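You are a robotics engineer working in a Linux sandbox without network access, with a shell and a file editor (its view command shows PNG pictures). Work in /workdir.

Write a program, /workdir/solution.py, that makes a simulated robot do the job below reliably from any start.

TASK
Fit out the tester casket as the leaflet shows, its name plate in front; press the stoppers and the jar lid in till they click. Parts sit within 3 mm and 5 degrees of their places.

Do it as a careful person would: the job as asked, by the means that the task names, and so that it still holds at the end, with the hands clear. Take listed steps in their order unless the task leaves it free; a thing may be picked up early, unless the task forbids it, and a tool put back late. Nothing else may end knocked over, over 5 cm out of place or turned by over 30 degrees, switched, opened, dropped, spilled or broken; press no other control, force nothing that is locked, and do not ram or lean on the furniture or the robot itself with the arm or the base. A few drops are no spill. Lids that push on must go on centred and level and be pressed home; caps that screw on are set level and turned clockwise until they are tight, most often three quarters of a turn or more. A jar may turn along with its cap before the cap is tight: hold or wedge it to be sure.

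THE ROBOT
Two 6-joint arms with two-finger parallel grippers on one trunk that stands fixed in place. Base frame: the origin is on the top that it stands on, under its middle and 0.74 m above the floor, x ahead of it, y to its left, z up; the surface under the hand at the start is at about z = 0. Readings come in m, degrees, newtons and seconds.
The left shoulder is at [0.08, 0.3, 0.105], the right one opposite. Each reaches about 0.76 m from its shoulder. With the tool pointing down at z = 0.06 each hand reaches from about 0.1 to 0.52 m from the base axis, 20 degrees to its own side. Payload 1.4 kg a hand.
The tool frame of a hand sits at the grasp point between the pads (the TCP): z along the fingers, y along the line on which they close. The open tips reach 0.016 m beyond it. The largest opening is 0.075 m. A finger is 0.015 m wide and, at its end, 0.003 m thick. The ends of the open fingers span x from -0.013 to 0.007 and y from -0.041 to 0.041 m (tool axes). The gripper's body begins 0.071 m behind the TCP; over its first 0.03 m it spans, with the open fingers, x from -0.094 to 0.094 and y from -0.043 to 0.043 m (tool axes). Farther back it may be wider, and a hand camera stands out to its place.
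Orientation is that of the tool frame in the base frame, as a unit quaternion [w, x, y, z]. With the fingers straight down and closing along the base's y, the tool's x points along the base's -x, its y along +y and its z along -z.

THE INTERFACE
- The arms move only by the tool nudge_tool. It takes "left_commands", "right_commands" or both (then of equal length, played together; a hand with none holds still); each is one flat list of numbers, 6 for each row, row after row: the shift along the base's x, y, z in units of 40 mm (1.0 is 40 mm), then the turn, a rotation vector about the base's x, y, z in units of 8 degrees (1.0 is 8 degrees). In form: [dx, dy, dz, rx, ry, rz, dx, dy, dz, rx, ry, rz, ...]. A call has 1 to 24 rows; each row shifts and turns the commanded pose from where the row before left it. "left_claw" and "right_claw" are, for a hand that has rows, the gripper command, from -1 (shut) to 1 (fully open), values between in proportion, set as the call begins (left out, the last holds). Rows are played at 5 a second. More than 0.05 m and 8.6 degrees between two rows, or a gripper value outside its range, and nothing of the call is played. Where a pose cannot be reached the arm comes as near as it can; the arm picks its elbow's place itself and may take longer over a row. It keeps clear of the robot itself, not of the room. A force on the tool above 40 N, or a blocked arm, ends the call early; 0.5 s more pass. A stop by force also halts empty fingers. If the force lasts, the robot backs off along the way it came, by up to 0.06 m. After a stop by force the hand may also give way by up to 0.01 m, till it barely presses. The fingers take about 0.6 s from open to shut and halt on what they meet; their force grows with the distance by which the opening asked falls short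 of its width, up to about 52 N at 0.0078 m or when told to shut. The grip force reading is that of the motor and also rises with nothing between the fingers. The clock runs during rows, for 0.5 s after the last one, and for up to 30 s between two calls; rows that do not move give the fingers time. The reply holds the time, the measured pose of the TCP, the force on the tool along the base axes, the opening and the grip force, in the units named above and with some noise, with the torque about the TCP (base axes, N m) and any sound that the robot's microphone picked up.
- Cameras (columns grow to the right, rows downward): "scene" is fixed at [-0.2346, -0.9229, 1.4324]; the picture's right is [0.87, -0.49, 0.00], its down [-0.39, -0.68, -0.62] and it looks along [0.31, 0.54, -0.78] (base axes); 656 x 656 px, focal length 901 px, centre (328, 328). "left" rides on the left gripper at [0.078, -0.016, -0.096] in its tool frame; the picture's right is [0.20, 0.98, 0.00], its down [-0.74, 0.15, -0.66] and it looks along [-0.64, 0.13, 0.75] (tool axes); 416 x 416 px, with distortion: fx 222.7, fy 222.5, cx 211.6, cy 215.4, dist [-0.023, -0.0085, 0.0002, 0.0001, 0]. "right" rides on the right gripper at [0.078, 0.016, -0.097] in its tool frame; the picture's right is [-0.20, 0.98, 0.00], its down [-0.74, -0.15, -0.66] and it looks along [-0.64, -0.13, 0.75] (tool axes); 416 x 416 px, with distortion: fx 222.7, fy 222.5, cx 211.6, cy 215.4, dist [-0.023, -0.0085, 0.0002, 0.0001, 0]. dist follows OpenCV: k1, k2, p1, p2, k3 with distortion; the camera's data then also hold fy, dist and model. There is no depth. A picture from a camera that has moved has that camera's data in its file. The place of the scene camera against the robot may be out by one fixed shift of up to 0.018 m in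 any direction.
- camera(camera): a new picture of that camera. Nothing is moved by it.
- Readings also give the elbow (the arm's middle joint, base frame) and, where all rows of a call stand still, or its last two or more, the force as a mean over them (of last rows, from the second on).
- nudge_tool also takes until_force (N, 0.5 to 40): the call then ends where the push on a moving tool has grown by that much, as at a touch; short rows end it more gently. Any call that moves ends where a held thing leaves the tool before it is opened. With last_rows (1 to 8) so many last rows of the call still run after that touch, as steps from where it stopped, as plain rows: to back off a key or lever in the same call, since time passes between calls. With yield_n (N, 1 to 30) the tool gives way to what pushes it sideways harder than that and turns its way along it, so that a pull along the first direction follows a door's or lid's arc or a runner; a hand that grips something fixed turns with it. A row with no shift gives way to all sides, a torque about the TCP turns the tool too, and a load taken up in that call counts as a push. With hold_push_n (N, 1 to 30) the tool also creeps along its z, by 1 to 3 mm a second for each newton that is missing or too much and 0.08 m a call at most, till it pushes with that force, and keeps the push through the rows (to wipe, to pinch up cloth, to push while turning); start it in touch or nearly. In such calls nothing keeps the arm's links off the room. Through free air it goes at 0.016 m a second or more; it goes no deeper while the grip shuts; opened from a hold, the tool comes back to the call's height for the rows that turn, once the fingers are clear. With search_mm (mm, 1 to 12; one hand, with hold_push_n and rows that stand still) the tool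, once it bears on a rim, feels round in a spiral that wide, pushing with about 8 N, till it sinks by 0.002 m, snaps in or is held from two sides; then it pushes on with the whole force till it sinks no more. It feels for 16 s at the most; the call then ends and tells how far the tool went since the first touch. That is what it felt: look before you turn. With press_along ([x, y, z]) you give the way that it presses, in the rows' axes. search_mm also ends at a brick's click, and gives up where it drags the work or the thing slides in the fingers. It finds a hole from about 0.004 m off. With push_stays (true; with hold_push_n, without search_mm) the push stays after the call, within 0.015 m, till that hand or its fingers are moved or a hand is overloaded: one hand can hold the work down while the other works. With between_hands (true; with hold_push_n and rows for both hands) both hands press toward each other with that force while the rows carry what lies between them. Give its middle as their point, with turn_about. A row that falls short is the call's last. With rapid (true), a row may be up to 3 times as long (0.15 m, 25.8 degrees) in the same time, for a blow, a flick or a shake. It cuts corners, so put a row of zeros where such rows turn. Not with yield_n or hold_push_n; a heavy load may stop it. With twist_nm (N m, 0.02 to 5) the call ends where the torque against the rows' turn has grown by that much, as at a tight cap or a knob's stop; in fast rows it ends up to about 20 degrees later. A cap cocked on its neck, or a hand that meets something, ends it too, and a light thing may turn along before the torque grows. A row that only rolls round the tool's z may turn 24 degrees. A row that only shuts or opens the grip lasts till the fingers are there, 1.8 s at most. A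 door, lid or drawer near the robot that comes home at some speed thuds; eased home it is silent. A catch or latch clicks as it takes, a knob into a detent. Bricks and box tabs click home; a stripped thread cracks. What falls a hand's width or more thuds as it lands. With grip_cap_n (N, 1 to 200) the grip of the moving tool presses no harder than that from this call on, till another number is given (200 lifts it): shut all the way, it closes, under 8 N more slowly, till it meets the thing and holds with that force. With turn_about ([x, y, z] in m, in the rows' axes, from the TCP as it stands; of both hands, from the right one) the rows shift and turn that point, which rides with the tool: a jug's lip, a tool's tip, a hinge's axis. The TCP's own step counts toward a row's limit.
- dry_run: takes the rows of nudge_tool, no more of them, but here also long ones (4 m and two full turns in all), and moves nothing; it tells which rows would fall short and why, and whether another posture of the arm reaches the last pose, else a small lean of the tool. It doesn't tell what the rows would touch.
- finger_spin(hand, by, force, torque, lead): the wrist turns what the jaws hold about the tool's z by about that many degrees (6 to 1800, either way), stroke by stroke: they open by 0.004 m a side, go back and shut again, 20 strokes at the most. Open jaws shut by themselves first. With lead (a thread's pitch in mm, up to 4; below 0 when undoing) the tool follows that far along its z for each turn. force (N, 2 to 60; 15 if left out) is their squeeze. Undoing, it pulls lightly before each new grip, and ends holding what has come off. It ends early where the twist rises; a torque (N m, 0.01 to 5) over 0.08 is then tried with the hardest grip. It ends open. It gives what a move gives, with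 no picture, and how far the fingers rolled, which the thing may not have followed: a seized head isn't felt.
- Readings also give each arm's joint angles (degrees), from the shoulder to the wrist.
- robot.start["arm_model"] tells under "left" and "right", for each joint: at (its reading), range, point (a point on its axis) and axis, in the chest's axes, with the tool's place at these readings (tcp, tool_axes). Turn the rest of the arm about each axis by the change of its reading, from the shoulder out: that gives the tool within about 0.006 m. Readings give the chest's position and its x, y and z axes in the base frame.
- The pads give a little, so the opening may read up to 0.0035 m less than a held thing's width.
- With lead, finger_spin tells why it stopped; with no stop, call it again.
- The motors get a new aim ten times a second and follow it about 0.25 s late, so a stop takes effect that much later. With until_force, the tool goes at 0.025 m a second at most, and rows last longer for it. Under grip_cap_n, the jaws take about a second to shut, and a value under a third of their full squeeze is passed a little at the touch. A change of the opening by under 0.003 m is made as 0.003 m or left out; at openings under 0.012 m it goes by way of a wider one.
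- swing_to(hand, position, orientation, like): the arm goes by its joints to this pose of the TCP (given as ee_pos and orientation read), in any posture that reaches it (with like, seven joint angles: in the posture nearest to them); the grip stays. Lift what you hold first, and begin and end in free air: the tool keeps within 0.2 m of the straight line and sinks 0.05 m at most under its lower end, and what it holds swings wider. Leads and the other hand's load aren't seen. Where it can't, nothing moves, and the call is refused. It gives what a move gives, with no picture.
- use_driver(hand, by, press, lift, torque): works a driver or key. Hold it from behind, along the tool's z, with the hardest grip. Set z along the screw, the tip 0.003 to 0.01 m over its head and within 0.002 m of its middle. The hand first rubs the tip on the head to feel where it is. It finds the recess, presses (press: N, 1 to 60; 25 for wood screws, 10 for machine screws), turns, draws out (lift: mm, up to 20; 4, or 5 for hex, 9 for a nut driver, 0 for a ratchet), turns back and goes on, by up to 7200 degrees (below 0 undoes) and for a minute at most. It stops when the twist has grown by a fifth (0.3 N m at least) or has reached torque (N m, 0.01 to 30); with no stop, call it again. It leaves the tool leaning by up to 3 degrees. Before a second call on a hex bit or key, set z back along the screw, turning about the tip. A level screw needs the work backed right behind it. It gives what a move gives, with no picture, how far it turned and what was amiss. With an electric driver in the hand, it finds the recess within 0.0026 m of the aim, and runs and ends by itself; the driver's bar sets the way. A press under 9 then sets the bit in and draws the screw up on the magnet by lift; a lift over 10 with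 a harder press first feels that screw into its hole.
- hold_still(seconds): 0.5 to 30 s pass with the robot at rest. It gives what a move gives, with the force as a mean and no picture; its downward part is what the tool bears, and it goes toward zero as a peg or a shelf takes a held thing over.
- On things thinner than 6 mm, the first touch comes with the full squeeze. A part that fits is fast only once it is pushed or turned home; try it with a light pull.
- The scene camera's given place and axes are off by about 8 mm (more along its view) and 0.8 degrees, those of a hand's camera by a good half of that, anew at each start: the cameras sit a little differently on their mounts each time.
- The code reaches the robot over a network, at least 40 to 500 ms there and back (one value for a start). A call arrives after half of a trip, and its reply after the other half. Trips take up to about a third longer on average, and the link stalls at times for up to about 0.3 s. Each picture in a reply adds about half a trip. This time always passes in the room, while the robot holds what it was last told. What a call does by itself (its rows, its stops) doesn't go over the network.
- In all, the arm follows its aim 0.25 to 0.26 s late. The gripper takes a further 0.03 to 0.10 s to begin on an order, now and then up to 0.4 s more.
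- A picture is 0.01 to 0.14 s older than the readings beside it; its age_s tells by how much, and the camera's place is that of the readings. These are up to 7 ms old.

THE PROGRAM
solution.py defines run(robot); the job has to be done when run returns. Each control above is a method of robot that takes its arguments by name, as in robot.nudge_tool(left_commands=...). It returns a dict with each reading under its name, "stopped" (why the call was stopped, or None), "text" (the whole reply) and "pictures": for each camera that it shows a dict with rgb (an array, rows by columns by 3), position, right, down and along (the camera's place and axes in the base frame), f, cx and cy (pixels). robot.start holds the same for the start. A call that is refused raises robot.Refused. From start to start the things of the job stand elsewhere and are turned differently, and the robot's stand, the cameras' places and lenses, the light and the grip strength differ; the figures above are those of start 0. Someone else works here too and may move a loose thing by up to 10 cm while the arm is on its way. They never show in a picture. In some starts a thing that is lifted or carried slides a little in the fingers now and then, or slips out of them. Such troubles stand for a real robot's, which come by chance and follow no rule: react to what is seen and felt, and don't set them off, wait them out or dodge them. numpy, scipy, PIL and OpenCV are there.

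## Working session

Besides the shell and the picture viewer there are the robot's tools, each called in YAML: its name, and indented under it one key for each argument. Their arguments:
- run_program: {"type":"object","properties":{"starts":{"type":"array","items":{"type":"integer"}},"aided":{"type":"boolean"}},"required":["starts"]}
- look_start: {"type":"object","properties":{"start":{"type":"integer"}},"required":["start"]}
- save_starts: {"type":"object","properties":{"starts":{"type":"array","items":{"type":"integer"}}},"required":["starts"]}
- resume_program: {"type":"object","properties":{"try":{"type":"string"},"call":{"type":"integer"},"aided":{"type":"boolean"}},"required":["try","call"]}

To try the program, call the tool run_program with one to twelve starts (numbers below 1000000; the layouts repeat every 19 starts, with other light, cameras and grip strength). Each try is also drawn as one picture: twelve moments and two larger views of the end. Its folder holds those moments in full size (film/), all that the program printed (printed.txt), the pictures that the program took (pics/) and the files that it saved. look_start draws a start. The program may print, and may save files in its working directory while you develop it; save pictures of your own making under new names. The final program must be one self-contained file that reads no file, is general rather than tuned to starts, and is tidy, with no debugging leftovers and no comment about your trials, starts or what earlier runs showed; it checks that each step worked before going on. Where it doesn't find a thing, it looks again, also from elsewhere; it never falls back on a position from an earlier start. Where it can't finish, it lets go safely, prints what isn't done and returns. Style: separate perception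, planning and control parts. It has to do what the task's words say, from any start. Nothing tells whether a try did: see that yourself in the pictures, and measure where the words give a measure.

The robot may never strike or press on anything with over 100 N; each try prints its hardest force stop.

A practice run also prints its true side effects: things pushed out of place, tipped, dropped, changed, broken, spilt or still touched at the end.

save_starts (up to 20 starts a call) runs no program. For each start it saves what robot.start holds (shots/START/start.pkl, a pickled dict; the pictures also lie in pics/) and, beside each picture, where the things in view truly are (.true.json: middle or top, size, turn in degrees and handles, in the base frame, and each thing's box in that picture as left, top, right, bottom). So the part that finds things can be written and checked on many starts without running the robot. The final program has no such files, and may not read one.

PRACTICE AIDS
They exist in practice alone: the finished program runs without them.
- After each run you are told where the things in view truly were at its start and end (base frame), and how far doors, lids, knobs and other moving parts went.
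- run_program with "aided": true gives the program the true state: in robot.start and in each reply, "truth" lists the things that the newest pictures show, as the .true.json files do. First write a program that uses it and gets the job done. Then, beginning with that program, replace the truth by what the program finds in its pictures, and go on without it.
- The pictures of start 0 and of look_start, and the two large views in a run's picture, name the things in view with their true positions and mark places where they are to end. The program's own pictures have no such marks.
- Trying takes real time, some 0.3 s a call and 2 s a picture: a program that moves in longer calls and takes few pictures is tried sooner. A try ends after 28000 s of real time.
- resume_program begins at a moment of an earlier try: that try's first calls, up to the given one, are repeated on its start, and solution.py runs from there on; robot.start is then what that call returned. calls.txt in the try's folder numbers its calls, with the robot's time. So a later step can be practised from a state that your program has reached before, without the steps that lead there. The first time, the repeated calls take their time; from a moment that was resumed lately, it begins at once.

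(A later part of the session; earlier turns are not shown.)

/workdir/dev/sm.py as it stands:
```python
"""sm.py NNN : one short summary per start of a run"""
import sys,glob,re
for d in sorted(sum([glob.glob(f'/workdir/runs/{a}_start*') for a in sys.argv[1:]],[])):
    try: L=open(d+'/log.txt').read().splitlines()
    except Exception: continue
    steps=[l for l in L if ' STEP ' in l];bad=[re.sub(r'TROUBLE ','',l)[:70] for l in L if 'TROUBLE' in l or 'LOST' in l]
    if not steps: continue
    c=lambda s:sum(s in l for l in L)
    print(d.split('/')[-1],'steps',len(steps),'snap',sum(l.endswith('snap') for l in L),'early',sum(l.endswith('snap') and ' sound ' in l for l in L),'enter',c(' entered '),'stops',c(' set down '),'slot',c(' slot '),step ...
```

run_program:
  starts: [142,149,150,151,152,153,154,155,156,157]
  aided: true

```text
start 142: the program ran to its end; ended at 1921 s after 1107 calls; force stops 0; side effects: none; picture: runs/030_start142/film.png
truly, at the start (base frame, m): tester casket middle [0.334, -0.026, 0.021], turned 3.0 degrees; long divider middle [0.473, -0.21, 0.022], turned -90.0 degrees; short divider middle [0.425, -0.158, 0.022], turned -90.0 degrees; short divider middle [0.425, -0.262, 0.022], turned -90.0 degrees; short divider middle [0.377, -0.21, 0.022], turned -90.0 degrees; red decanter middle [0.618, 0.376, 0.032], turned 97.0 degrees; green decanter middle [0.389, 0.183, 0.032], turned -61.0 degrees; blue decanter middle [0.155, 0.359, 0.032], turned -10.0 degrees; purple decanter middle [0.195, 0.213, 0.032], turned -14.0 degrees; yellow decanter middle [0.503, 0.277, 0.032], turned 171.0 degrees; white decanter middle [0.436, 0.442, 0.032], turned -167.0 degrees; oudh jar middle [0.314, 0.248, 0.028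], turned -18.0 degrees; copper funnel middle [0.361, 0.089, 0.028], turned -20.0 degrees; decanter stopper middle [0.503, 0.016, 0.009], turned 86.0 degrees; decanter stopper middle [0.24, 0.103, 0.009], turned -36.0 degrees; decanter stopper middle [0.195, 0.047, 0.009], turned -28.0 degrees
truly, at the end (base frame, m): tester casket middle [0.209, 0.01, 0.021], turned -90.0 degrees; long divider middle [0.208, 0.01, 0.025], turned 90.0 degrees; short divider middle [0.209, -0.032, 0.025], turned 180.0 degrees; short divider middle [0.209, 0.052, 0.025], turned 180.0 degrees; short divider middle [0.209, 0.009, 0.025], turned 180.0 degrees; red decanter middle [0.229, 0.073, 0.042], turned 0.0 degrees; green decanter middle [0.229, 0.029, 0.042], turned 180.0 degrees; blue decanter middle [0.229, -0.012, 0.042], turned -180.0 degrees; purple decanter middle [0.187, 0.074, 0.042], turned -90.0 degrees; yellow decanter middle [0.188, 0.032, 0.042], turned 90.0 degrees; white decanter middle [0.188, -0.011, 0.042], turned 88.0 degrees; oudh jar middle [0.229, -0.052, 0.038], turned 88.0 degrees; copper funnel middle [0.186, -0.052, 0.038], turned -69.0 degrees; decanter stopper middle [0.229, 0.029, 0.079], turned 14.0 degrees; decanter stopper middle [0.187, 0.074, 0.079], turned 45.0 degrees; decanter stopper middle [0.188, 0.032, 0.079], turned 89.0 degrees
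Done: the casket is fitted out, and the stoppers and the lid have clicked.
calls 1107 t 1921 cpu 114

start 149: the program ran to its end; ended at 2116 s after 1095 calls; force stops 0; side effects: none; picture: runs/030_start149/film.png
truly, at the start (base frame, m): tester casket middle [0.359, -0.093, 0.021], turned -172.0 degrees; long divider middle [0.414, -0.386, 0.022], turned -86.0 degrees; short divider middle [0.362, -0.338, 0.022], turned -86.0 degrees; short divider middle [0.369, -0.441, 0.022], turned -86.0 degrees; short divider middle [0.318, -0.393, 0.022], turned -86.0 degrees; red decanter middle [0.125, 0.168, 0.032], turned 173.0 degrees; green decanter middle [0.17, -0.082, 0.032], turned -42.0 degrees; blue decanter middle [0.443, 0.195, 0.032], turned 9.0 degrees; purple decanter middle [0.274, 0.235, 0.032], turned 131.0 degrees; yellow decanter middle [0.423, -0.194, 0.032], turned 0.0 degrees; white decanter middle [0.255, 0.102, 0.032], turned -47.0 degrees; oudh jar middle [0.383, 0.094, 0.028], turned -174.0 degrees; copper funnel middle [0.433, 0.298, 0.028], turned 19.0 degrees; decanter stopper middle [0.201, -0.014, 0.009], turned -122.0 degrees; decanter stopper middle [0.202, -0.172, 0.009], turned -31.0 degrees; decanter stopper middle [0.464, -0.377, 0.009], turned 115.0 degrees
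truly, at the end (base frame, m): tester casket middle [0.214, 0.003, 0.021], turned -90.0 degrees; long divider middle [0.213, 0.003, 0.025], turned 90.0 degrees; short divider middle [0.213, 0.045, 0.025], turned 0.0 degrees; short divider middle [0.213, -0.039, 0.025], turned 0.0 degrees; short divider middle [0.213, 0.002, 0.025], turned 0.0 degrees; red decanter middle [0.234, 0.067, 0.042], turned 90.0 degrees; green decanter middle [0.233, 0.022, 0.042], turned -90.0 degrees; blue decanter middle [0.233, -0.018, 0.042], turned -90.0 degrees; purple decanter middle [0.192, 0.066, 0.042], turned 180.0 degrees; yellow decanter middle [0.192, 0.024, 0.042], turned -89.0 degrees; white decanter middle [0.193, -0.018, 0.042], turned 179.0 degrees; oudh jar middle [0.234, -0.06, 0.038], turned 2.0 degrees; copper funnel middle [0.192, -0.059, 0.038], turned -70.0 degrees; decanter stopper middle [0.193, -0.018, 0.079], turned -15.0 degrees; decanter stopper middle [0.233, 0.022, 0.079], turned -12.0 degrees; decanter stopper middle [0.233, -0.018, 0.079], turned -60.0 degrees
Done: the casket is fitted out, and the stoppers and the lid have clicked.
460 LOST white decanter [0.219 0.165 0.000]
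469 FOUND white decanter [0.277 0.148 0.032] [0.0 0.0 1.0] False |T [0.277 0.149 0.032] -125 0
calls 1095 t 2116 cpu 143

start 150: the program ran to its end; ended at 2341 s after 1334 calls; force stops 0; side effects: none; picture: runs/030_start150/film.png
truly, at the start (base frame, m): tester casket middle [0.35, 0.05, 0.021], turned -90.0 degrees; long divider middle [0.504, -0.231, 0.022], turned -96.0 degrees; short divider middle [0.461, -0.174, 0.022], turned -96.0 degrees; short divider middle [0.451, -0.278, 0.022], turned -96.0 degrees; short divider middle [0.408, -0.221, 0.022], turned -96.0 degrees; red decanter middle [0.229, 0.329, 0.032], turned -76.0 degrees; green decanter middle [0.541, 0.322, 0.032], turned 23.0 degrees; blue decanter middle [0.384, 0.209, 0.032], turned -159.0 degrees; purple decanter middle [0.308, 0.207, 0.032], turned -15.0 degrees; yellow decanter middle [0.245, 0.172, 0.032], turned 21.0 degrees; white decanter middle [0.363, 0.294, 0.032], turned 164.0 degrees; oudh jar middle [0.483, 0.194, 0.028], turned -143.0 degrees; copper funnel middle [0.475, 0.038, 0.028], turned 157.0 degrees; decanter stopper middle [0.268, -0.03, 0.009], turned 103.0 degrees; decanter stopper middle [0.234, -0.042, 0.009], turned 1.0 degrees; decanter stopper middle [0.187, 0.036, 0.009], turned -149.0 degrees
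truly, at the end (base frame, m): tester casket middle [0.205, 0.011, 0.021], turned -89.0 degrees; long divider middle [0.205, 0.011, 0.025], turned 91.0 degrees; short divider middle [0.204, 0.053, 0.025], turned -179.0 degrees; short divider middle [0.205, 0.011, 0.025], turned 1.0 degrees; short divider middle [0.205, -0.031, 0.025], turned -179.0 degrees; red decanter middle [0.226, 0.075, 0.042], turned -89.0 degrees; green decanter middle [0.226, 0.03, 0.042], turned -89.0 degrees; blue decanter middle [0.225, -0.009, 0.042], turned 91.0 degrees; purple decanter middle [0.183, 0.073, 0.042], turned 0.0 degrees; yellow decanter middle [0.183, 0.033, 0.042], turned -90.0 degrees; white decanter middle [0.184, -0.01, 0.042], turned 90.0 degrees; oudh jar middle [0.227, -0.051, 0.038], turned 21.0 degrees; copper funnel middle [0.184, -0.051, 0.038], turned 139.0 degrees; decanter stopper middle [0.226, 0.03, 0.079], turned -76.0 degrees; decanter stopper middle [0.225, -0.009, 0.079], turned -2.0 degrees; decanter stopper middle [0.183, 0.033, 0.079], turned 2.0 degrees
Done: the casket is fitted out, and the stoppers and the lid have clicked.
1163 TROUBLE the lid did not go in
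1246 TROUBLE the lid did not go in
calls 1334 t 2341 cpu 146

start 151: the program ran to its end; ended at 2217 s after 1139 calls; force stops 0; side effects: none; picture: runs/030_start151/film.png
truly, at the start (base frame, m): tester casket middle [0.287, 0.125, 0.021], turned 15.0 degrees; long divider middle [0.465, -0.146, 0.022], turned -96.0 degrees; short divider middle [0.423, -0.089, 0.022], turned -96.0 degrees; short divider middle [0.412, -0.193, 0.022], turned -96.0 degrees; short divider middle [0.37, -0.136, 0.022], turned -96.0 degrees; red decanter middle [0.454, 0.02, 0.032], turned -132.0 degrees; green decanter middle [0.446, 0.172, 0.032], turned 108.0 degrees; blue decanter middle [0.309, 0.431, 0.032], turned 95.0 degrees; purple decanter middle [0.432, 0.268, 0.032], turned -107.0 degrees; yellow decanter middle [0.155, 0.388, 0.032], turned -81.0 degrees; white decanter middle [0.283, 0.293, 0.032], turned -31.0 degrees; oudh jar middle [0.206, 0.244, 0.028], turned -14.0 degrees; copper funnel middle [0.368, 0.338, 0.028], turned -56.0 degrees; decanter stopper middle [0.22, -0.238, 0.009], turned 52.0 degrees; decanter stopper middle [0.308, -0.067, 0.009], turned -173.0 degrees; decanter stopper middle [0.538, -0.259, 0.009], turned -39.0 degrees
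truly, at the end (base frame, m): tester casket middle [0.207, 0.0, 0.021], turned -90.0 degrees; long divider middle [0.207, 0.0, 0.025], turned -90.0 degrees; short divider middle [0.207, 0.042, 0.025], turned 180.0 degrees; short divider middle [0.207, 0.0, 0.025], turned 180.0 degrees; short divider middle [0.207, -0.042, 0.025], turned 179.0 degrees; red decanter middle [0.226, 0.064, 0.042], turned 180.0 degrees; green decanter middle [0.228, 0.022, 0.042], turned -1.0 degrees; blue decanter middle [0.226, -0.021, 0.042], turned 0.0 degrees; yellow decanter middle [0.186, 0.022, 0.042], turned 0.0 degrees; white decanter middle [0.185, -0.019, 0.042], turned 180.0 degrees; oudh jar middle [0.226, -0.063, 0.038], turned 12.0 degrees; copper funnel middle [0.187, -0.062, 0.038], turned 18.0 degrees; decanter stopper middle [0.185, 0.063, 0.079], turned 105.0 degrees; decanter stopper middle [0.186, 0.022, 0.079], turned 28.0 degrees; decanter stopper middle [0.228, 0.022, 0.079], turned 73.0 degrees; decanter stopper middle [0.185, -0.019, 0.079], turned -106.0 degrees
Done: the casket is fitted out, and the stoppers and the lid have clicked.
427 TROUBLE the left arm was stopped (stopped in row 7 (left hand): the held thing left the tool; the commande
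430 LOST white decanter [0.283 0.294 0.029]
439 FOUND white decanter [0.286 0.295 0.032] [0.0 0.0 1.0] False |T [0.285 0.293 0.032] -32 0
calls 1139 t 2217 cpu 139

start 152: the program ran to its end; ended at 1893 s after 1146 calls; force stops 0; side effects: none; picture: runs/030_start152/film.png
truly, at the start (base frame, m): tester casket middle [0.413, -0.022, 0.021], turned -170.0 degrees; long divider middle [0.466, -0.212, 0.022], turned -91.0 degrees; short divider middle [0.419, -0.159, 0.022], turned -91.0 degrees; short divider middle [0.417, -0.263, 0.022], turned -91.0 degrees; short divider middle [0.37, -0.21, 0.022], turned -91.0 degrees; red decanter middle [0.261, 0.265, 0.032], turned 171.0 degrees; green decanter middle [0.188, 0.035, 0.032], turned -65.0 degrees; purple decanter middle [0.409, 0.286, 0.032], turned 20.0 degrees; yellow decanter middle [0.479, 0.391, 0.032], turned -11.0 degrees; white decanter middle [0.262, 0.032, 0.032], turned -180.0 degrees; oudh jar middle [0.28, 0.184, 0.028], turned -172.0 degrees; copper funnel middle [0.39, 0.392, 0.028], turned -13.0 degrees; decanter stopper middle [0.432, 0.093, 0.009], turned 104.0 degrees; decanter stopper middle [0.252, -0.384, 0.009], turned -109.0 degrees; decanter stopper middle [0.317, -0.206, 0.026], turned 70.0 degrees; decanter stopper middle [0.215, -0.139, 0.009], turned 44.0 degrees
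truly, at the end (base frame, m): tester casket middle [0.206, -0.006, 0.021], turned -90.0 degrees; long divider middle [0.206, -0.006, 0.025], turned 90.0 degrees; short divider middle [0.206, -0.047, 0.025], turned 180.0 degrees; short divider middle [0.206, -0.005, 0.025], turned -1.0 degrees; short divider middle [0.206, 0.037, 0.025], turned 180.0 degrees; red decanter middle [0.226, 0.057, 0.042], turned 90.0 degrees; green decanter middle [0.226, 0.015, 0.042], turned 178.0 degrees; blue decanter middle [0.228, -0.027, 0.042], turned 0.0 degrees; purple decanter middle [0.184, 0.059, 0.042], turned 0.0 degrees; yellow decanter middle [0.184, 0.017, 0.042], turned -90.0 degrees; white decanter middle [0.184, -0.025, 0.042], turned -90.0 degrees; oudh jar middle [0.226, -0.067, 0.038], turned -39.0 degrees; copper funnel middle [0.184, -0.066, 0.038], turned 44.0 degrees; decanter stopper middle [0.226, 0.057, 0.079], turned 16.0 degrees; decanter stopper middle [0.184, 0.017, 0.079], turned 51.0 degrees; decanter stopper middle [0.226, 0.015, 0.079], turned 73.0 degrees
Done: the casket is fitted out, and the stoppers and the lid have clicked.
calls 1146 t 1893 cpu 113

start 153: the program ran to its end; ended at 1724 s after 1032 calls; force stops 0; side effects: none; picture: runs/030_start153/film.png
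truly, at the start (base frame, m): tester casket middle [0.213, -0.003, 0.021], turned -70.0 degrees; long divider middle [0.427, -0.303, 0.022], turned -91.0 degrees; short divider middle [0.379, -0.251, 0.022], turned -91.0 degrees; short divider middle [0.378, -0.355, 0.022], turned -91.0 degrees; short divider middle [0.331, -0.302, 0.022], turned -91.0 degrees; red decanter middle [0.375, 0.001, 0.032], turned -59.0 degrees; green decanter middle [0.029, 0.096, 0.032], turned -15.0 degrees; purple decanter middle [0.339, 0.073, 0.032], turned -56.0 degrees; yellow decanter middle [0.475, 0.265, 0.032], turned 46.0 degrees; white decanter middle [0.237, 0.279, 0.032], turned -128.0 degrees; oudh jar middle [0.405, -0.067, 0.028], turned -14.0 degrees; copper funnel middle [0.528, 0.186, 0.028], turned 101.0 degrees; decanter stopper middle [0.341, -0.113, 0.009], turned -179.0 degrees; decanter stopper middle [0.342, -0.077, 0.009], turned -126.0 degrees; decanter stopper middle [0.167, -0.346, 0.009], turned -39.0 degrees; decanter stopper middle [0.279, -0.306, 0.009], turned -25.0 degrees
truly, at the end (base frame, m): tester casket middle [0.207, -0.002, 0.021], turned -90.0 degrees; long divider middle [0.206, -0.002, 0.025], turned -90.0 degrees; short divider middle [0.206, -0.044, 0.025], turned 180.0 degrees; short divider middle [0.206, -0.001, 0.025], turned 0.0 degrees; short divider middle [0.206, 0.04, 0.025], turned 0.0 degrees; red decanter middle [0.226, 0.06, 0.042], turned 0.0 degrees; green decanter middle [0.227, 0.02, 0.042], turned 0.0 degrees; blue decanter middle [0.227, -0.021, 0.042], turned -91.0 degrees; purple decanter middle [0.184, 0.061, 0.042], turned 180.0 degrees; yellow decanter middle [0.186, 0.02, 0.042], turned 180.0 degrees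; white decanter middle [0.185, -0.022, 0.042], turned -3.0 degrees; oudh jar middle [0.226, -0.065, 0.038], turned 20.0 degrees; copper funnel middle [0.184, -0.064, 0.038], turned 54.0 degrees; decanter stopper middle [0.185, -0.022, 0.079], turned -47.0 degrees; decanter stopper middle [0.189, 0.04, 0.064], turned -82.0 degrees; decanter stopper middle [0.167, -0.346, 0.009], turned -39.0 degrees
Stopped: the stopper of the yellow decanter did not click home. Not done: stopper of the yellow decanter, stopper of the purple decanter, stopper of the blue decanter, stopper of the green decanter, stopper of the red decanter, lid of the jar.
431 TROUBLE the white decanter did not go in
484 TROUBLE the yellow decanter did not go in
603 TROUBLE the stopper of the white decanter did not click home
calls 1032 t 1724 cpu 133

start 154: the program ran to its end; ended at 2027 s after 1126 calls; force stops 0; side effects: none; picture: runs/030_start154/film.png
truly, at the start (base frame, m): tester casket middle [0.3, -0.229, 0.021], turned 2.0 degrees; long divider middle [0.477, -0.408, 0.022], turned -90.0 degrees; short divider middle [0.429, -0.356, 0.022], turned -90.0 degrees; short divider middle [0.43, -0.46, 0.022], turned -90.0 degrees; short divider middle [0.381, -0.409, 0.022], turned -90.0 degrees; red decanter middle [0.503, 0.226, 0.032], turned 59.0 degrees; green decanter middle [0.355, 0.252, 0.032], turned 107.0 degrees; blue decanter middle [0.161, 0.11, 0.032], turned -57.0 degrees; purple decanter middle [0.281, 0.084, 0.032], turned 170.0 degrees; yellow decanter middle [0.141, -0.11, 0.032], turned -26.0 degrees; white decanter middle [0.371, 0.036, 0.032], turned -66.0 degrees; oudh jar middle [0.295, 0.162, 0.028], turned 109.0 degrees; copper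 funnel middle [0.357, -0.066, 0.028], turned -66.0 degrees; decanter stopper middle [0.45, -0.208, 0.009], turned -119.0 degrees; decanter stopper middle [0.319, -0.452, 0.009], turned -124.0 degrees; decanter stopper middle [0.514, -0.194, 0.009], turned -68.0 degrees
truly, at the end (base frame, m): tester casket middle [0.21, 0.008, 0.021], turned -91.0 degrees; long divider middle [0.21, 0.009, 0.025], turned -91.0 degrees; short divider middle [0.21, 0.008, 0.025], turned 179.0 degrees; short divider middle [0.21, 0.051, 0.025], turned 0.0 degrees; short divider middle [0.209, -0.033, 0.025], turned -1.0 degrees; red decanter middle [0.231, 0.072, 0.042], turned -1.0 degrees; green decanter middle [0.23, 0.03, 0.042], turned 0.0 degrees; blue decanter middle [0.23, -0.012, 0.042], turned -90.0 degrees; purple decanter middle [0.19, 0.072, 0.042], turned -90.0 degrees; yellow decanter middle [0.188, 0.029, 0.042], turned 89.0 degrees; white decanter middle [0.188, -0.012, 0.042], turned -91.0 degrees; oudh jar middle [0.229, -0.053, 0.038], turned 126.0 degrees; copper funnel middle [0.188, -0.054, 0.038], turned -50.0 degrees; decanter stopper middle [0.23, 0.03, 0.079], turned 15.0 degrees; decanter stopper middle [0.188, -0.012, 0.079], turned -104.0 degrees; decanter stopper middle [0.23, -0.012, 0.079], turned -46.0 degrees
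Done: the casket is fitted out, and the stoppers and the lid have clicked.
calls 1126 t 2027 cpu 143

start 155: the program ran to its end; ended at 2017 s after 1151 calls; force stops 0; side effects: none; picture: runs/030_start155/film.png
truly, at the start (base frame, m): tester casket middle [0.382, -0.054, 0.021], turned -35.0 degrees; long divider middle [0.481, -0.316, 0.022], turned -92.0 degrees; short divider middle [0.434, -0.262, 0.022], turned -92.0 degrees; short divider middle [0.431, -0.366, 0.022], turned -92.0 degrees; short divider middle [0.385, -0.313, 0.022], turned -92.0 degrees; red decanter middle [0.546, 0.355, 0.032], turned 32.0 degrees; blue decanter middle [0.201, -0.014, 0.032], turned -136.0 degrees; purple decanter middle [0.288, 0.202, 0.032], turned -165.0 degrees; yellow decanter middle [0.323, 0.118, 0.032], turned 103.0 degrees; white decanter middle [0.143, 0.11, 0.032], turned -49.0 degrees; oudh jar middle [0.442, 0.227, 0.028], turned -165.0 degrees; copper funnel middle [0.226, 0.179, 0.028], turned -137.0 degrees; decanter stopper middle [0.545, -0.292, 0.009], turned 104.0 degrees; decanter stopper middle [0.218, -0.306, 0.009], turned -102.0 degrees; decanter stopper middle [0.298, -0.515, 0.009], turned 64.0 degrees; decanter stopper middle [0.417, -0.476, 0.009], turned -152.0 degrees
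truly, at the end (base frame, m): tester casket middle [0.207, -0.021, 0.021], turned -90.0 degrees; long divider middle [0.207, -0.021, 0.025], turned -90.0 degrees; short divider middle [0.207, -0.063, 0.025], turned 180.0 degrees; short divider middle [0.207, -0.021, 0.025], turned 179.0 degrees; short divider middle [0.208, 0.021, 0.025], turned 0.0 degrees; red decanter middle [0.227, 0.043, 0.042], turned -91.0 degrees; green decanter middle [0.227, 0.0, 0.042], turned 179.0 degrees; blue decanter middle [0.228, -0.044, 0.042], turned -90.0 degrees; purple decanter middle [0.186, 0.043, 0.042], turned 90.0 degrees; yellow decanter middle [0.186, 0.001, 0.042], turned -90.0 degrees; white decanter middle [0.186, -0.043, 0.042], turned 178.0 degrees; oudh jar middle [0.227, -0.083, 0.038], turned -69.0 degrees; copper funnel middle [0.185, -0.083, 0.038], turned 88.0 degrees; decanter stopper middle [0.186, 0.043, 0.079], turned 15.0 degrees; decanter stopper middle [0.186, -0.043, 0.079], turned -106.0 degrees; decanter stopper middle [0.227, 0.043, 0.079], turned 63.0 degrees
Done: the casket is fitted out, and the stoppers and the lid have clicked.
calls 1151 t 2017 cpu 133

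start 156: the program ran to its end; ended at 2015 s after 1105 calls; force stops 0; side effects: none; picture: runs/030_start156/film.png
truly, at the start (base frame, m): tester casket middle [0.41, -0.071, 0.021], turned 17.0 degrees; long divider middle [0.473, -0.31, 0.022], turned -90.0 degrees; short divider middle [0.425, -0.258, 0.022], turned -90.0 degrees; short divider middle [0.425, -0.362, 0.022], turned -90.0 degrees; short divider middle [0.377, -0.31, 0.022], turned -90.0 degrees; red decanter middle [0.339, 0.115, 0.032], turned -127.0 degrees; green decanter middle [0.333, 0.047, 0.032], turned 129.0 degrees; blue decanter middle [0.447, 0.121, 0.032], turned -122.0 degrees; purple decanter middle [0.442, 0.284, 0.032], turned 51.0 degrees; yellow decanter middle [0.54, 0.214, 0.032], turned -43.0 degrees; white decanter middle [0.187, 0.041, 0.032], turned 169.0 degrees; oudh jar middle [0.116, 0.037, 0.028], turned -32.0 degrees; decanter stopper middle [0.395, -0.177, 0.009], turned -13.0 degrees; decanter stopper middle [0.21, -0.3, 0.009], turned 156.0 degrees; decanter stopper middle [0.342, -0.314, 0.009], turned -105.0 degrees; decanter stopper middle [0.276, -0.153, 0.009], turned 64.0 degrees
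truly, at the end (base frame, m): tester casket middle [0.213, -0.003, 0.021], turned -90.0 degrees; long divider middle [0.213, -0.003, 0.025], turned -90.0 degrees; short divider middle [0.212, -0.046, 0.025], turned -1.0 degrees; short divider middle [0.213, 0.039, 0.025], turned -1.0 degrees; short divider middle [0.212, -0.004, 0.025], turned 179.0 degrees; red decanter middle [0.234, 0.059, 0.042], turned -179.0 degrees; green decanter middle [0.232, 0.016, 0.042], turned 179.0 degrees; blue decanter middle [0.232, -0.024, 0.042], turned 180.0 degrees; purple decanter middle [0.192, 0.06, 0.042], turned 1.0 degrees; yellow decanter middle [0.192, 0.019, 0.042], turned -90.0 degrees; white decanter middle [0.19, -0.023, 0.042], turned -1.0 degrees; oudh jar middle [0.234, -0.067, 0.038], turned 164.0 degrees; copper funnel middle [0.191, -0.065, 0.038], turned 84.0 degrees; decanter stopper middle [0.232, 0.016, 0.079], turned -31.0 degrees; decanter stopper middle [0.19, -0.023, 0.079], turned -135.0 degrees; decanter stopper middle [0.192, 0.019, 0.079], turned 29.0 degrees
Done: the casket is fitted out, and the stoppers and the lid have clicked.
112 TROUBLE the left arm was stopped (stopped in row 7 (left hand): the held thing left the tool; the commande
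115 LOST casket [0.418 -0.079 0.041]
424 LOST red decanter [0.339 0.116 0.000]
calls 1105 t 2014 cpu 125

start 157: the program ran to its end; ended at 1908 s after 1113 calls; force stops 0; side effects: none; picture: runs/030_start157/film.png
truly, at the start (base frame, m): tester casket middle [0.406, 0.095, 0.021], turned 2.0 degrees; long divider middle [0.504, -0.123, 0.022], turned -92.0 degrees; short divider middle [0.458, -0.07, 0.022], turned -92.0 degrees; short divider middle [0.454, -0.174, 0.022], turned -92.0 degrees; short divider middle [0.408, -0.12, 0.022], turned -92.0 degrees; red decanter middle [0.596, 0.489, 0.032], turned 110.0 degrees; blue decanter middle [0.375, 0.454, 0.032], turned 127.0 degrees; purple decanter middle [0.165, 0.397, 0.032], turned -24.0 degrees; yellow decanter middle [0.333, 0.219, 0.032], turned 34.0 degrees; white decanter middle [0.293, 0.487, 0.032], turned -112.0 degrees; oudh jar middle [0.301, 0.318, 0.028], turned 74.0 degrees; copper funnel middle [0.413, 0.297, 0.028], turned 83.0 degrees; decanter stopper middle [0.378, -0.266, 0.009], turned 85.0 degrees; decanter stopper middle [0.494, 0.183, 0.009], turned -113.0 degrees; decanter stopper middle [0.287, -0.291, 0.009], turned -2.0 degrees; decanter stopper middle [0.213, -0.043, 0.009], turned 160.0 degrees
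truly, at the end (base frame, m): tester casket middle [0.197, -0.006, 0.021], turned -91.0 degrees; long divider middle [0.197, -0.006, 0.025], turned -91.0 degrees; short divider middle [0.198, 0.037, 0.025], turned 179.0 degrees; short divider middle [0.197, -0.048, 0.025], turned -1.0 degrees; short divider middle [0.197, -0.006, 0.025], turned 179.0 degrees; red decanter middle [0.218, 0.058, 0.042], turned -1.0 degrees; green decanter middle [0.217, 0.017, 0.042], turned 180.0 degrees; blue decanter middle [0.217, -0.029, 0.042], turned -91.0 degrees; purple decanter middle [0.176, 0.059, 0.042], turned -91.0 degrees; yellow decanter middle [0.176, 0.015, 0.042], turned -90.0 degrees; white decanter middle [0.176, -0.025, 0.042], turned -91.0 degrees; oudh jar middle [0.219, -0.069, 0.038], turned -104.0 degrees; copper funnel middle [0.176, -0.069, 0.038], turned 175.0 degrees; decanter stopper middle [0.176, 0.059, 0.079], turned 73.0 degrees; decanter stopper middle [0.218, 0.058, 0.079], turned 15.0 degrees; decanter stopper middle [0.217, -0.029, 0.079], turned -61.0 degrees
Done: the casket is fitted out, and the stoppers and the lid have clicked.
calls 1113 t 1908 cpu 135
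```

```bash
cd /workdir; python3 dev/sm.py 030 | cut -c1-420; awk '$1>=408 && $1<=740' runs/030_start153/log.txt | grep -v " find \| sound \| width \| press " | cut -c1-150 | head -120
```

```text
030_start142 steps 21 snap 7 early 1 enter 23 stops 7 slot 28 t 1906 cpu 113) | 
030_start149 steps 21 snap 7 early 0 enter 16 stops 7 slot 28 t 2105 cpu 142) | 460 LOST white decanter [0.219 0.165 0.000]
030_start150 steps 21 snap 7 early 0 enter 35 stops 9 slot 29 t 2326 cpu 145) | 1163 the lid did not go in; 1246 the lid did not go in
030_start151 steps 22 snap 7 early 0 enter 15 stops 8 slot 32 t 2191 cpu 137) | 427 the left arm was stopped (stopped in row 7 (left hand): the held t; 430 LOST white decanter [0.283 0.294 0.029]
030_start152 steps 21 snap 7 early 0 enter 15 stops 9 slot 29 t 1880 cpu 111) | 
030_start153 steps 26 snap 1 early 0 enter 29 stops 2 slot 33 t 1689 cpu 132) | 431 the white decanter did not go in; 484 the yellow decanter did not go in; 603 the stopper of the white decanter did not click home; 737 the stopper did not go in; 851 the stopper of the yellow decanter did not click home; 867 the stopper of the yellow decanter did not click home; 886 the stopper of the yellow decanter did not click hom
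030_start154 steps 21 snap 7 early 0 enter 15 stops 9 slot 30 t 2007 cpu 141) | 
030_start155 steps 21 snap 7 early 0 enter 18 stops 8 slot 29 t 1997 cpu 132) | 
030_start156 steps 22 snap 7 early 0 enter 15 stops 7 slot 37 t 1992 cpu 123) | 112 the left arm was stopped (stopped in row 7 (left hand): the held t; 115 LOST casket [0.418 -0.079 0.041]; 424 LOST red decanter [0.339 0.116 0.000]
030_start157 steps 21 snap 7 early 0 enter 17 stops 8 slot 29 t 1891 cpu 134) | 
409 took white decanter [0.3 -0.4 -0.4 0.2 0.1 -0.0]
416 grip white decanter 0.59 0.51 94 [-0.4 0.6 -0.1 0.1 -0.2 1.8] |T [0.184 -0.025 0.092] -6 0
416 measure casket 0.86 0.50 325 [0.145 0.165 -0.199] [0.626 0.026 -0.028] |T [0.207 -0.002 0.021] -90 0
420 entered [-1.2 -0.9 27.3] 3.18
426 entered [-0.5 2.3 29.3] 1.19
430 entered [-1.1 -0.6 29.4] 1.07
431 TROUBLE the white decanter did not go in
436 grip white decanter 0.68 0.45 97 [0.8 0.1 0.3 0.2 0.8 1.6] |T [0.182 -0.026 0.092] -6 3
436 measure casket 0.87 0.50 326 [0.452 0.535 0.252] [-0.045 0.021 0.119] |T [0.207 -0.002 0.021] -90 0
441 entered [-1.6 -0.5 22.4] 8.07
442 seated [-0.327 0.156 0.093]
446 measure casket 0.87 0.50 334 [-0.115 -0.410 0.220] [-0.001 -0.043 -0.029] |T [0.207 -0.002 0.021] -90 0
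446 measure white decanter 0.70 0.71 141 [-0.379 0.694 0.222] [-0.5 0.1 -2.1] |T [0.185 -0.023 0.042] -4 0
446 in white decanter [-0.693 -0.379 0.226] |T [0.185 -0.023 0.042] -4 0
446 STEP yellow decanter (t 785 cpu 64)
446 plan yellow decanter left 0.56 True tilt 0.00 0.00 [0.473 0.267] [0.187 0.019]
450 measure yellow decanter 0.66 0.92 141 [-0.5 -1.4 0.9] [-0.039 0.359 0.094] |T [0.475 0.265 0.032] 46 0
454 measure yellow decanter 0.68 0.76 158 [0.9 -0.6 -0.6] [-0.046 -0.215 0.056] |T [0.475 0.265 0.032] 46 0
460 took yellow decanter [-0.5 -0.8 -0.1 0.1 0.0 0.0]
467 grip yellow decanter 0.64 0.80 87 [-0.6 -0.6 0.8 0.1 -0.3 3.5] |T [0.186 0.018 0.091] 180 1
467 measure casket 0.74 0.50 208 [-0.9 -0.6 -0.7] [-0.507 0.067 -0.206] |T [0.207 -0.002 0.021] -90 0
472 entered [-0.8 1.2 29.3] 1.18
478 entered [-0.6 -1.9 29.3] 1.18
483 entered [1.6 0.9 30.9] -0.37
484 TROUBLE the yellow decanter did not go in
489 grip yellow decanter 0.84 0.83 137 [1.1 0.2 -0.1 0.1 5.7 -1.8] |T [0.183 0.016 0.092] 175 3
489 measure casket 0.74 0.50 226 [0.602 0.083 0.172] [-0.005 -0.176 0.249] |T [0.207 -0.002 0.021] -90 0
494 entered [0.1 0.0 23.4] 7.15
495 seated [0.6 0.1 -1.2]
499 measure casket 0.79 0.50 206 [-0.3 1.3 0.5] [0.048 0.262 -0.014] |T [0.207 -0.002 0.021] -90 0
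499 measure yellow decanter 0.65 0.94 129 [1.2 0.9 -0.4] [-0.1 -0.2 -2.7] |T [0.187 0.021 0.042] -180 0
499 in yellow decanter [-0.9 1.2 -0.4] |T [0.187 0.021 0.042] -180 0
499 STEP purple decanter (t 871 cpu 67)
499 plan purple decanter left 0.46 True tilt 0.00 0.00 [0.340 0.073] [0.186 0.062]
503 measure purple decanter 0.81 0.96 141 [-0.3 1.4 -0.2] [-0.2 0.1 1.8] |T [0.339 0.073 0.032] -56 0
507 measure purple decanter 0.81 0.93 180 [-0.554 -0.189 0.121] [0.178 0.073 -0.712] |T [0.339 0.073 0.032] -56 0
513 took purple decanter [0.4 0.4 -0.3 -0.1 0.2 -0.0]
519 grip purple decanter 0.85 0.83 124 [0.7 -0.3 0.7 0.2 -0.4 0.1] |T [0.185 0.060 0.092] 180 1
519 measure casket 0.79 0.50 204 [-0.1 -1.2 -0.5] [0.007 -0.137 -0.015] |T [0.207 -0.002 0.021] -90 0
524 entered [-0.7 0.1 22.5] 8.04
525 seated [-0.072 -0.200 -0.744]
529 measure casket 0.78 0.50 183 [0.432 -0.200 0.572] [0.034 -0.012 -0.086] |T [0.207 -0.002 0.021] -90 0
529 measure purple decanter 0.71 0.91 153 [-2.4 -0.5 0.4] [-0.226 0.076 -0.516] |T [0.185 0.061 0.042] 180 0
529 in purple decanter [0.5 -2.4 0.4] |T [0.185 0.061 0.042] 180 0
529 STEP stopper of the white decanter (t 920 cpu 69)
529 plan stopper right 5.70 False tilt 90.00 1 [0.323 -0.114] [0.316 0.016]
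533 measure stopper 0.95 0.86 74 [0.295 0.703 -0.161] [-1.0 -0.0 -0.0] |T 
537 measure stopper 0.90 0.89 84 [0.797 -0.551 0.170] [0.8 -0.1 0.0] |T 
543 took stopper [0.8 -0.2 0.5 0.2 0.2 -0.0]
548 grip stopper 0.83 0.77 47 [-0.7 0.1 -0.5 0.0 -0.2 -0.5] |T [0.325 0.004 0.038] -149 91
550 set down stopper [-1.4 -1.1 -1.2]
553 plan stopper right 2.16 True tilt 45.00 0.00 [0.315 0.014] [0.186 -0.023]
556 measure stopper 0.99 0.84 73 [2.1 -0.2 -0.2] [0.672 -0.009 -0.001] |T 
561 measure stopper 0.89 0.69 55 [0.044 -0.251 0.146] [-0.9 0.0 0.0] |T 
567 took stopper [0.1 -0.6 -0.5 0.1 0.2 -0.1]
574 grip stopper 0.69 0.57 13 [0.4 -0.1 -0.0 -0.0 -0.0 -0.1] |T [0.199 -0.051 0.142] -47 1
574 measure casket 0.83 0.50 153 [-0.1 -0.2 -0.9] [0.039 -0.010 -0.578] |T [0.207 -0.002 0.021] -90 0
574 measure white decanter 0.58 0.77 65 [0.573 -0.377 0.261] [0.243 0.029 0.195] |T [0.185 -0.023 0.042] -4 0
593 entered [1.5 -0.3 5.3] 4.58
597 measure casket 0.81 0.50 149 [0.548 0.466 0.406] [-0.125 -0.001 0.404] |T [0.207 -0.002 0.021] -90 0
597 measure stopper 0.85 0.76 33 [0.096 -0.120 -0.537] [0.196 -0.013 -0.001] |T [0.186 -0.022 0.085] -48 1
597 in stopper of the white decanter [0.1 0.1 6.4]
597 regrip left 0.57 0.00
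602 measure stopper 0.47 0.94 60 [-1.5 1.6 0.1] [0.165 -0.193 -0.000] |T [0.186 -0.022 0.085] -48 1
603 measure casket 0.87 0.50 292 [-0.9 0.5 -0.3] [-0.219 -0.312 0.177] |T [0.207 -0.002 0.021] -90 0
603 measure stopper 0.60 0.89 60 [-1.3 -0.6 0.1] [0.300 0.328 0.003] |T [0.186 -0.022 0.085] -48 1
603 TROUBLE the stopper of the white decanter did not click home
609 measure casket 0.87 0.50 199 [0.125 -0.185 0.400] [0.150 0.160 -0.055] |T [0.207 -0.002 0.021] -90 0
609 measure funnel 0.77 0.83 103 [0.0 -1.3 -0.4] [0.154 -0.210 0.000] |T [0.184 -0.064 0.038] 54 0
609 measure jar 0.83 0.90 166 [0.582 0.312 0.428] [0.092 0.173 0.001] |T [0.226 -0.065 0.038] 20 0
609 measure blue decanter 0.81 0.89 123 [0.9 -0.2 -0.1] [-0.2 0.1 -1.4] |T [0.227 -0.021 0.042] -91 0
609 measure green decanter 0.66 0.85 130 [0.4 0.5 1.2] [0.131 -0.128 0.385] |T [0.227 0.021 0.042] 0 0
609 measure red decanter 0.66 0.80 101 [-1.3 -0.6 0.9] [-0.2 0.3 2.4] |T [0.227 0.060 0.042] -1 0
609 measure yellow decanter 0.64 0.93 141 [-0.1 1.4 0.7] [0.265 0.325 -0.414] |T [0.187 0.021 0.042] -180 0
609 measure purple decanter 0.78 0.89 111 [0.189 0.537 0.419] [0.0 0.1 -0.9] |T [0.185 0.061 0.042] 180 0
609 measure stopper 0.88 0.91 33 [1.0 1.2 0.0] [-0.219 -0.364 0.002] |T [0.186 -0.022 0.085] -48 1
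609 STEP stopper of the white decanter (t 1050 cpu 77)
609 regrip left 0.62 0.00
614 measure stopper 0.77 0.85 60 [0.148 -0.140 -0.527] [0.011 0.156 0.000] |T [0.186 -0.022 0.085] -48 1
619 took stopper [-0.6 -0.4 0.2 -0.1 -0.0 0.2]
629 pressed [0.070 -0.747 -0.680]
633 measure casket 0.83 0.50 247 [-0.366 0.070 -0.048] [-0.043 0.097 0.318] |T [0.207 -0.002 0.021] -90 0
633 measure stopper 0.71 0.84 48 [1.0 0.2 -0.8] [0.280 -0.061 0.001] |T [0.186 -0.022 0.079] -48 0
633 in stopper of the white decanter [-0.2 1.0 -0.8]
633 STEP stopper of the yellow decanter (t 1086 cpu 78)
633 plan stopper left 3.39 True tilt 60.00 0.00 [0.332 -0.092] [0.187 0.021]
636 measure stopper 0.87 0.98 71 [0.635 0.276 -0.371] [0.126 0.013 0.000] |T [0.186 -0.022 0.079] -48 0
640 measure stopper 0.85 0.72 72 [0.7 -2.0 0.3] [1.6 -0.0 0.0] |T [0.186 -0.022 0.079] -48 0
645 took stopper [-0.0 -0.6 -0.3 0.1 -0.1 -0.1]
652 grip stopper 0.79 0.54 29 [0.2 0.0 -0.2 0.0 -0.2 0.0] |T [0.186 -0.022 0.079] -48 0;[0.214 0.048 0.132] 42 0
652 measure casket 0.76 0.50 205 [0.221 -0.397 0.090] [0.442 0.079 -0.118] |T [0.207 -0.002 0.021] -90 0
652 measure yellow decanter 0.83 0.05 29 [-0.504 0.413 -0.089] [-0.478 -0.143 0.001] |T [0.187 0.021 0.042] -180 0
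653 measure casket 0.75 0.50 206 [0.039 0.013 -0.007] [-0.010 0.002 -0.020] |T [0.207 -0.002 0.021] -90 0
653 measure yellow decanter 0.86 0.05 29 [-0.584 0.415 -0.102] [-0.482 -0.131 0.001] |T [0.187 0.021 0.042] -180 0
656 measure casket 0.84 0.50 204 [-0.4 1.1 0.1] [-0.400 -0.047 -0.093] |T [0.207 -0.002 0.021] -90 0
656 measure yellow decanter 0.69 0.79 95 [0.168 -0.779 -0.358] [-0.135 0.006 -0.641] |T [0.187 0.021 0.042] -180 0
676 entered [-1.8 2.1 11.5] -0.27
687 entered [0.5 2.4 11.2] 0.35
695 entered [0.7 2.1 10.7] 0.68
706 entered [-1.9 -0.4 12.8] -1.33
716 entered [0.3 -1.9 12.9] -1.38
725 entered [0.9 1.2 11.2] -0.01
736 entered [-2.4 -0.1 12.6] -1.16
737 TROUBLE the stopper did not go in
```

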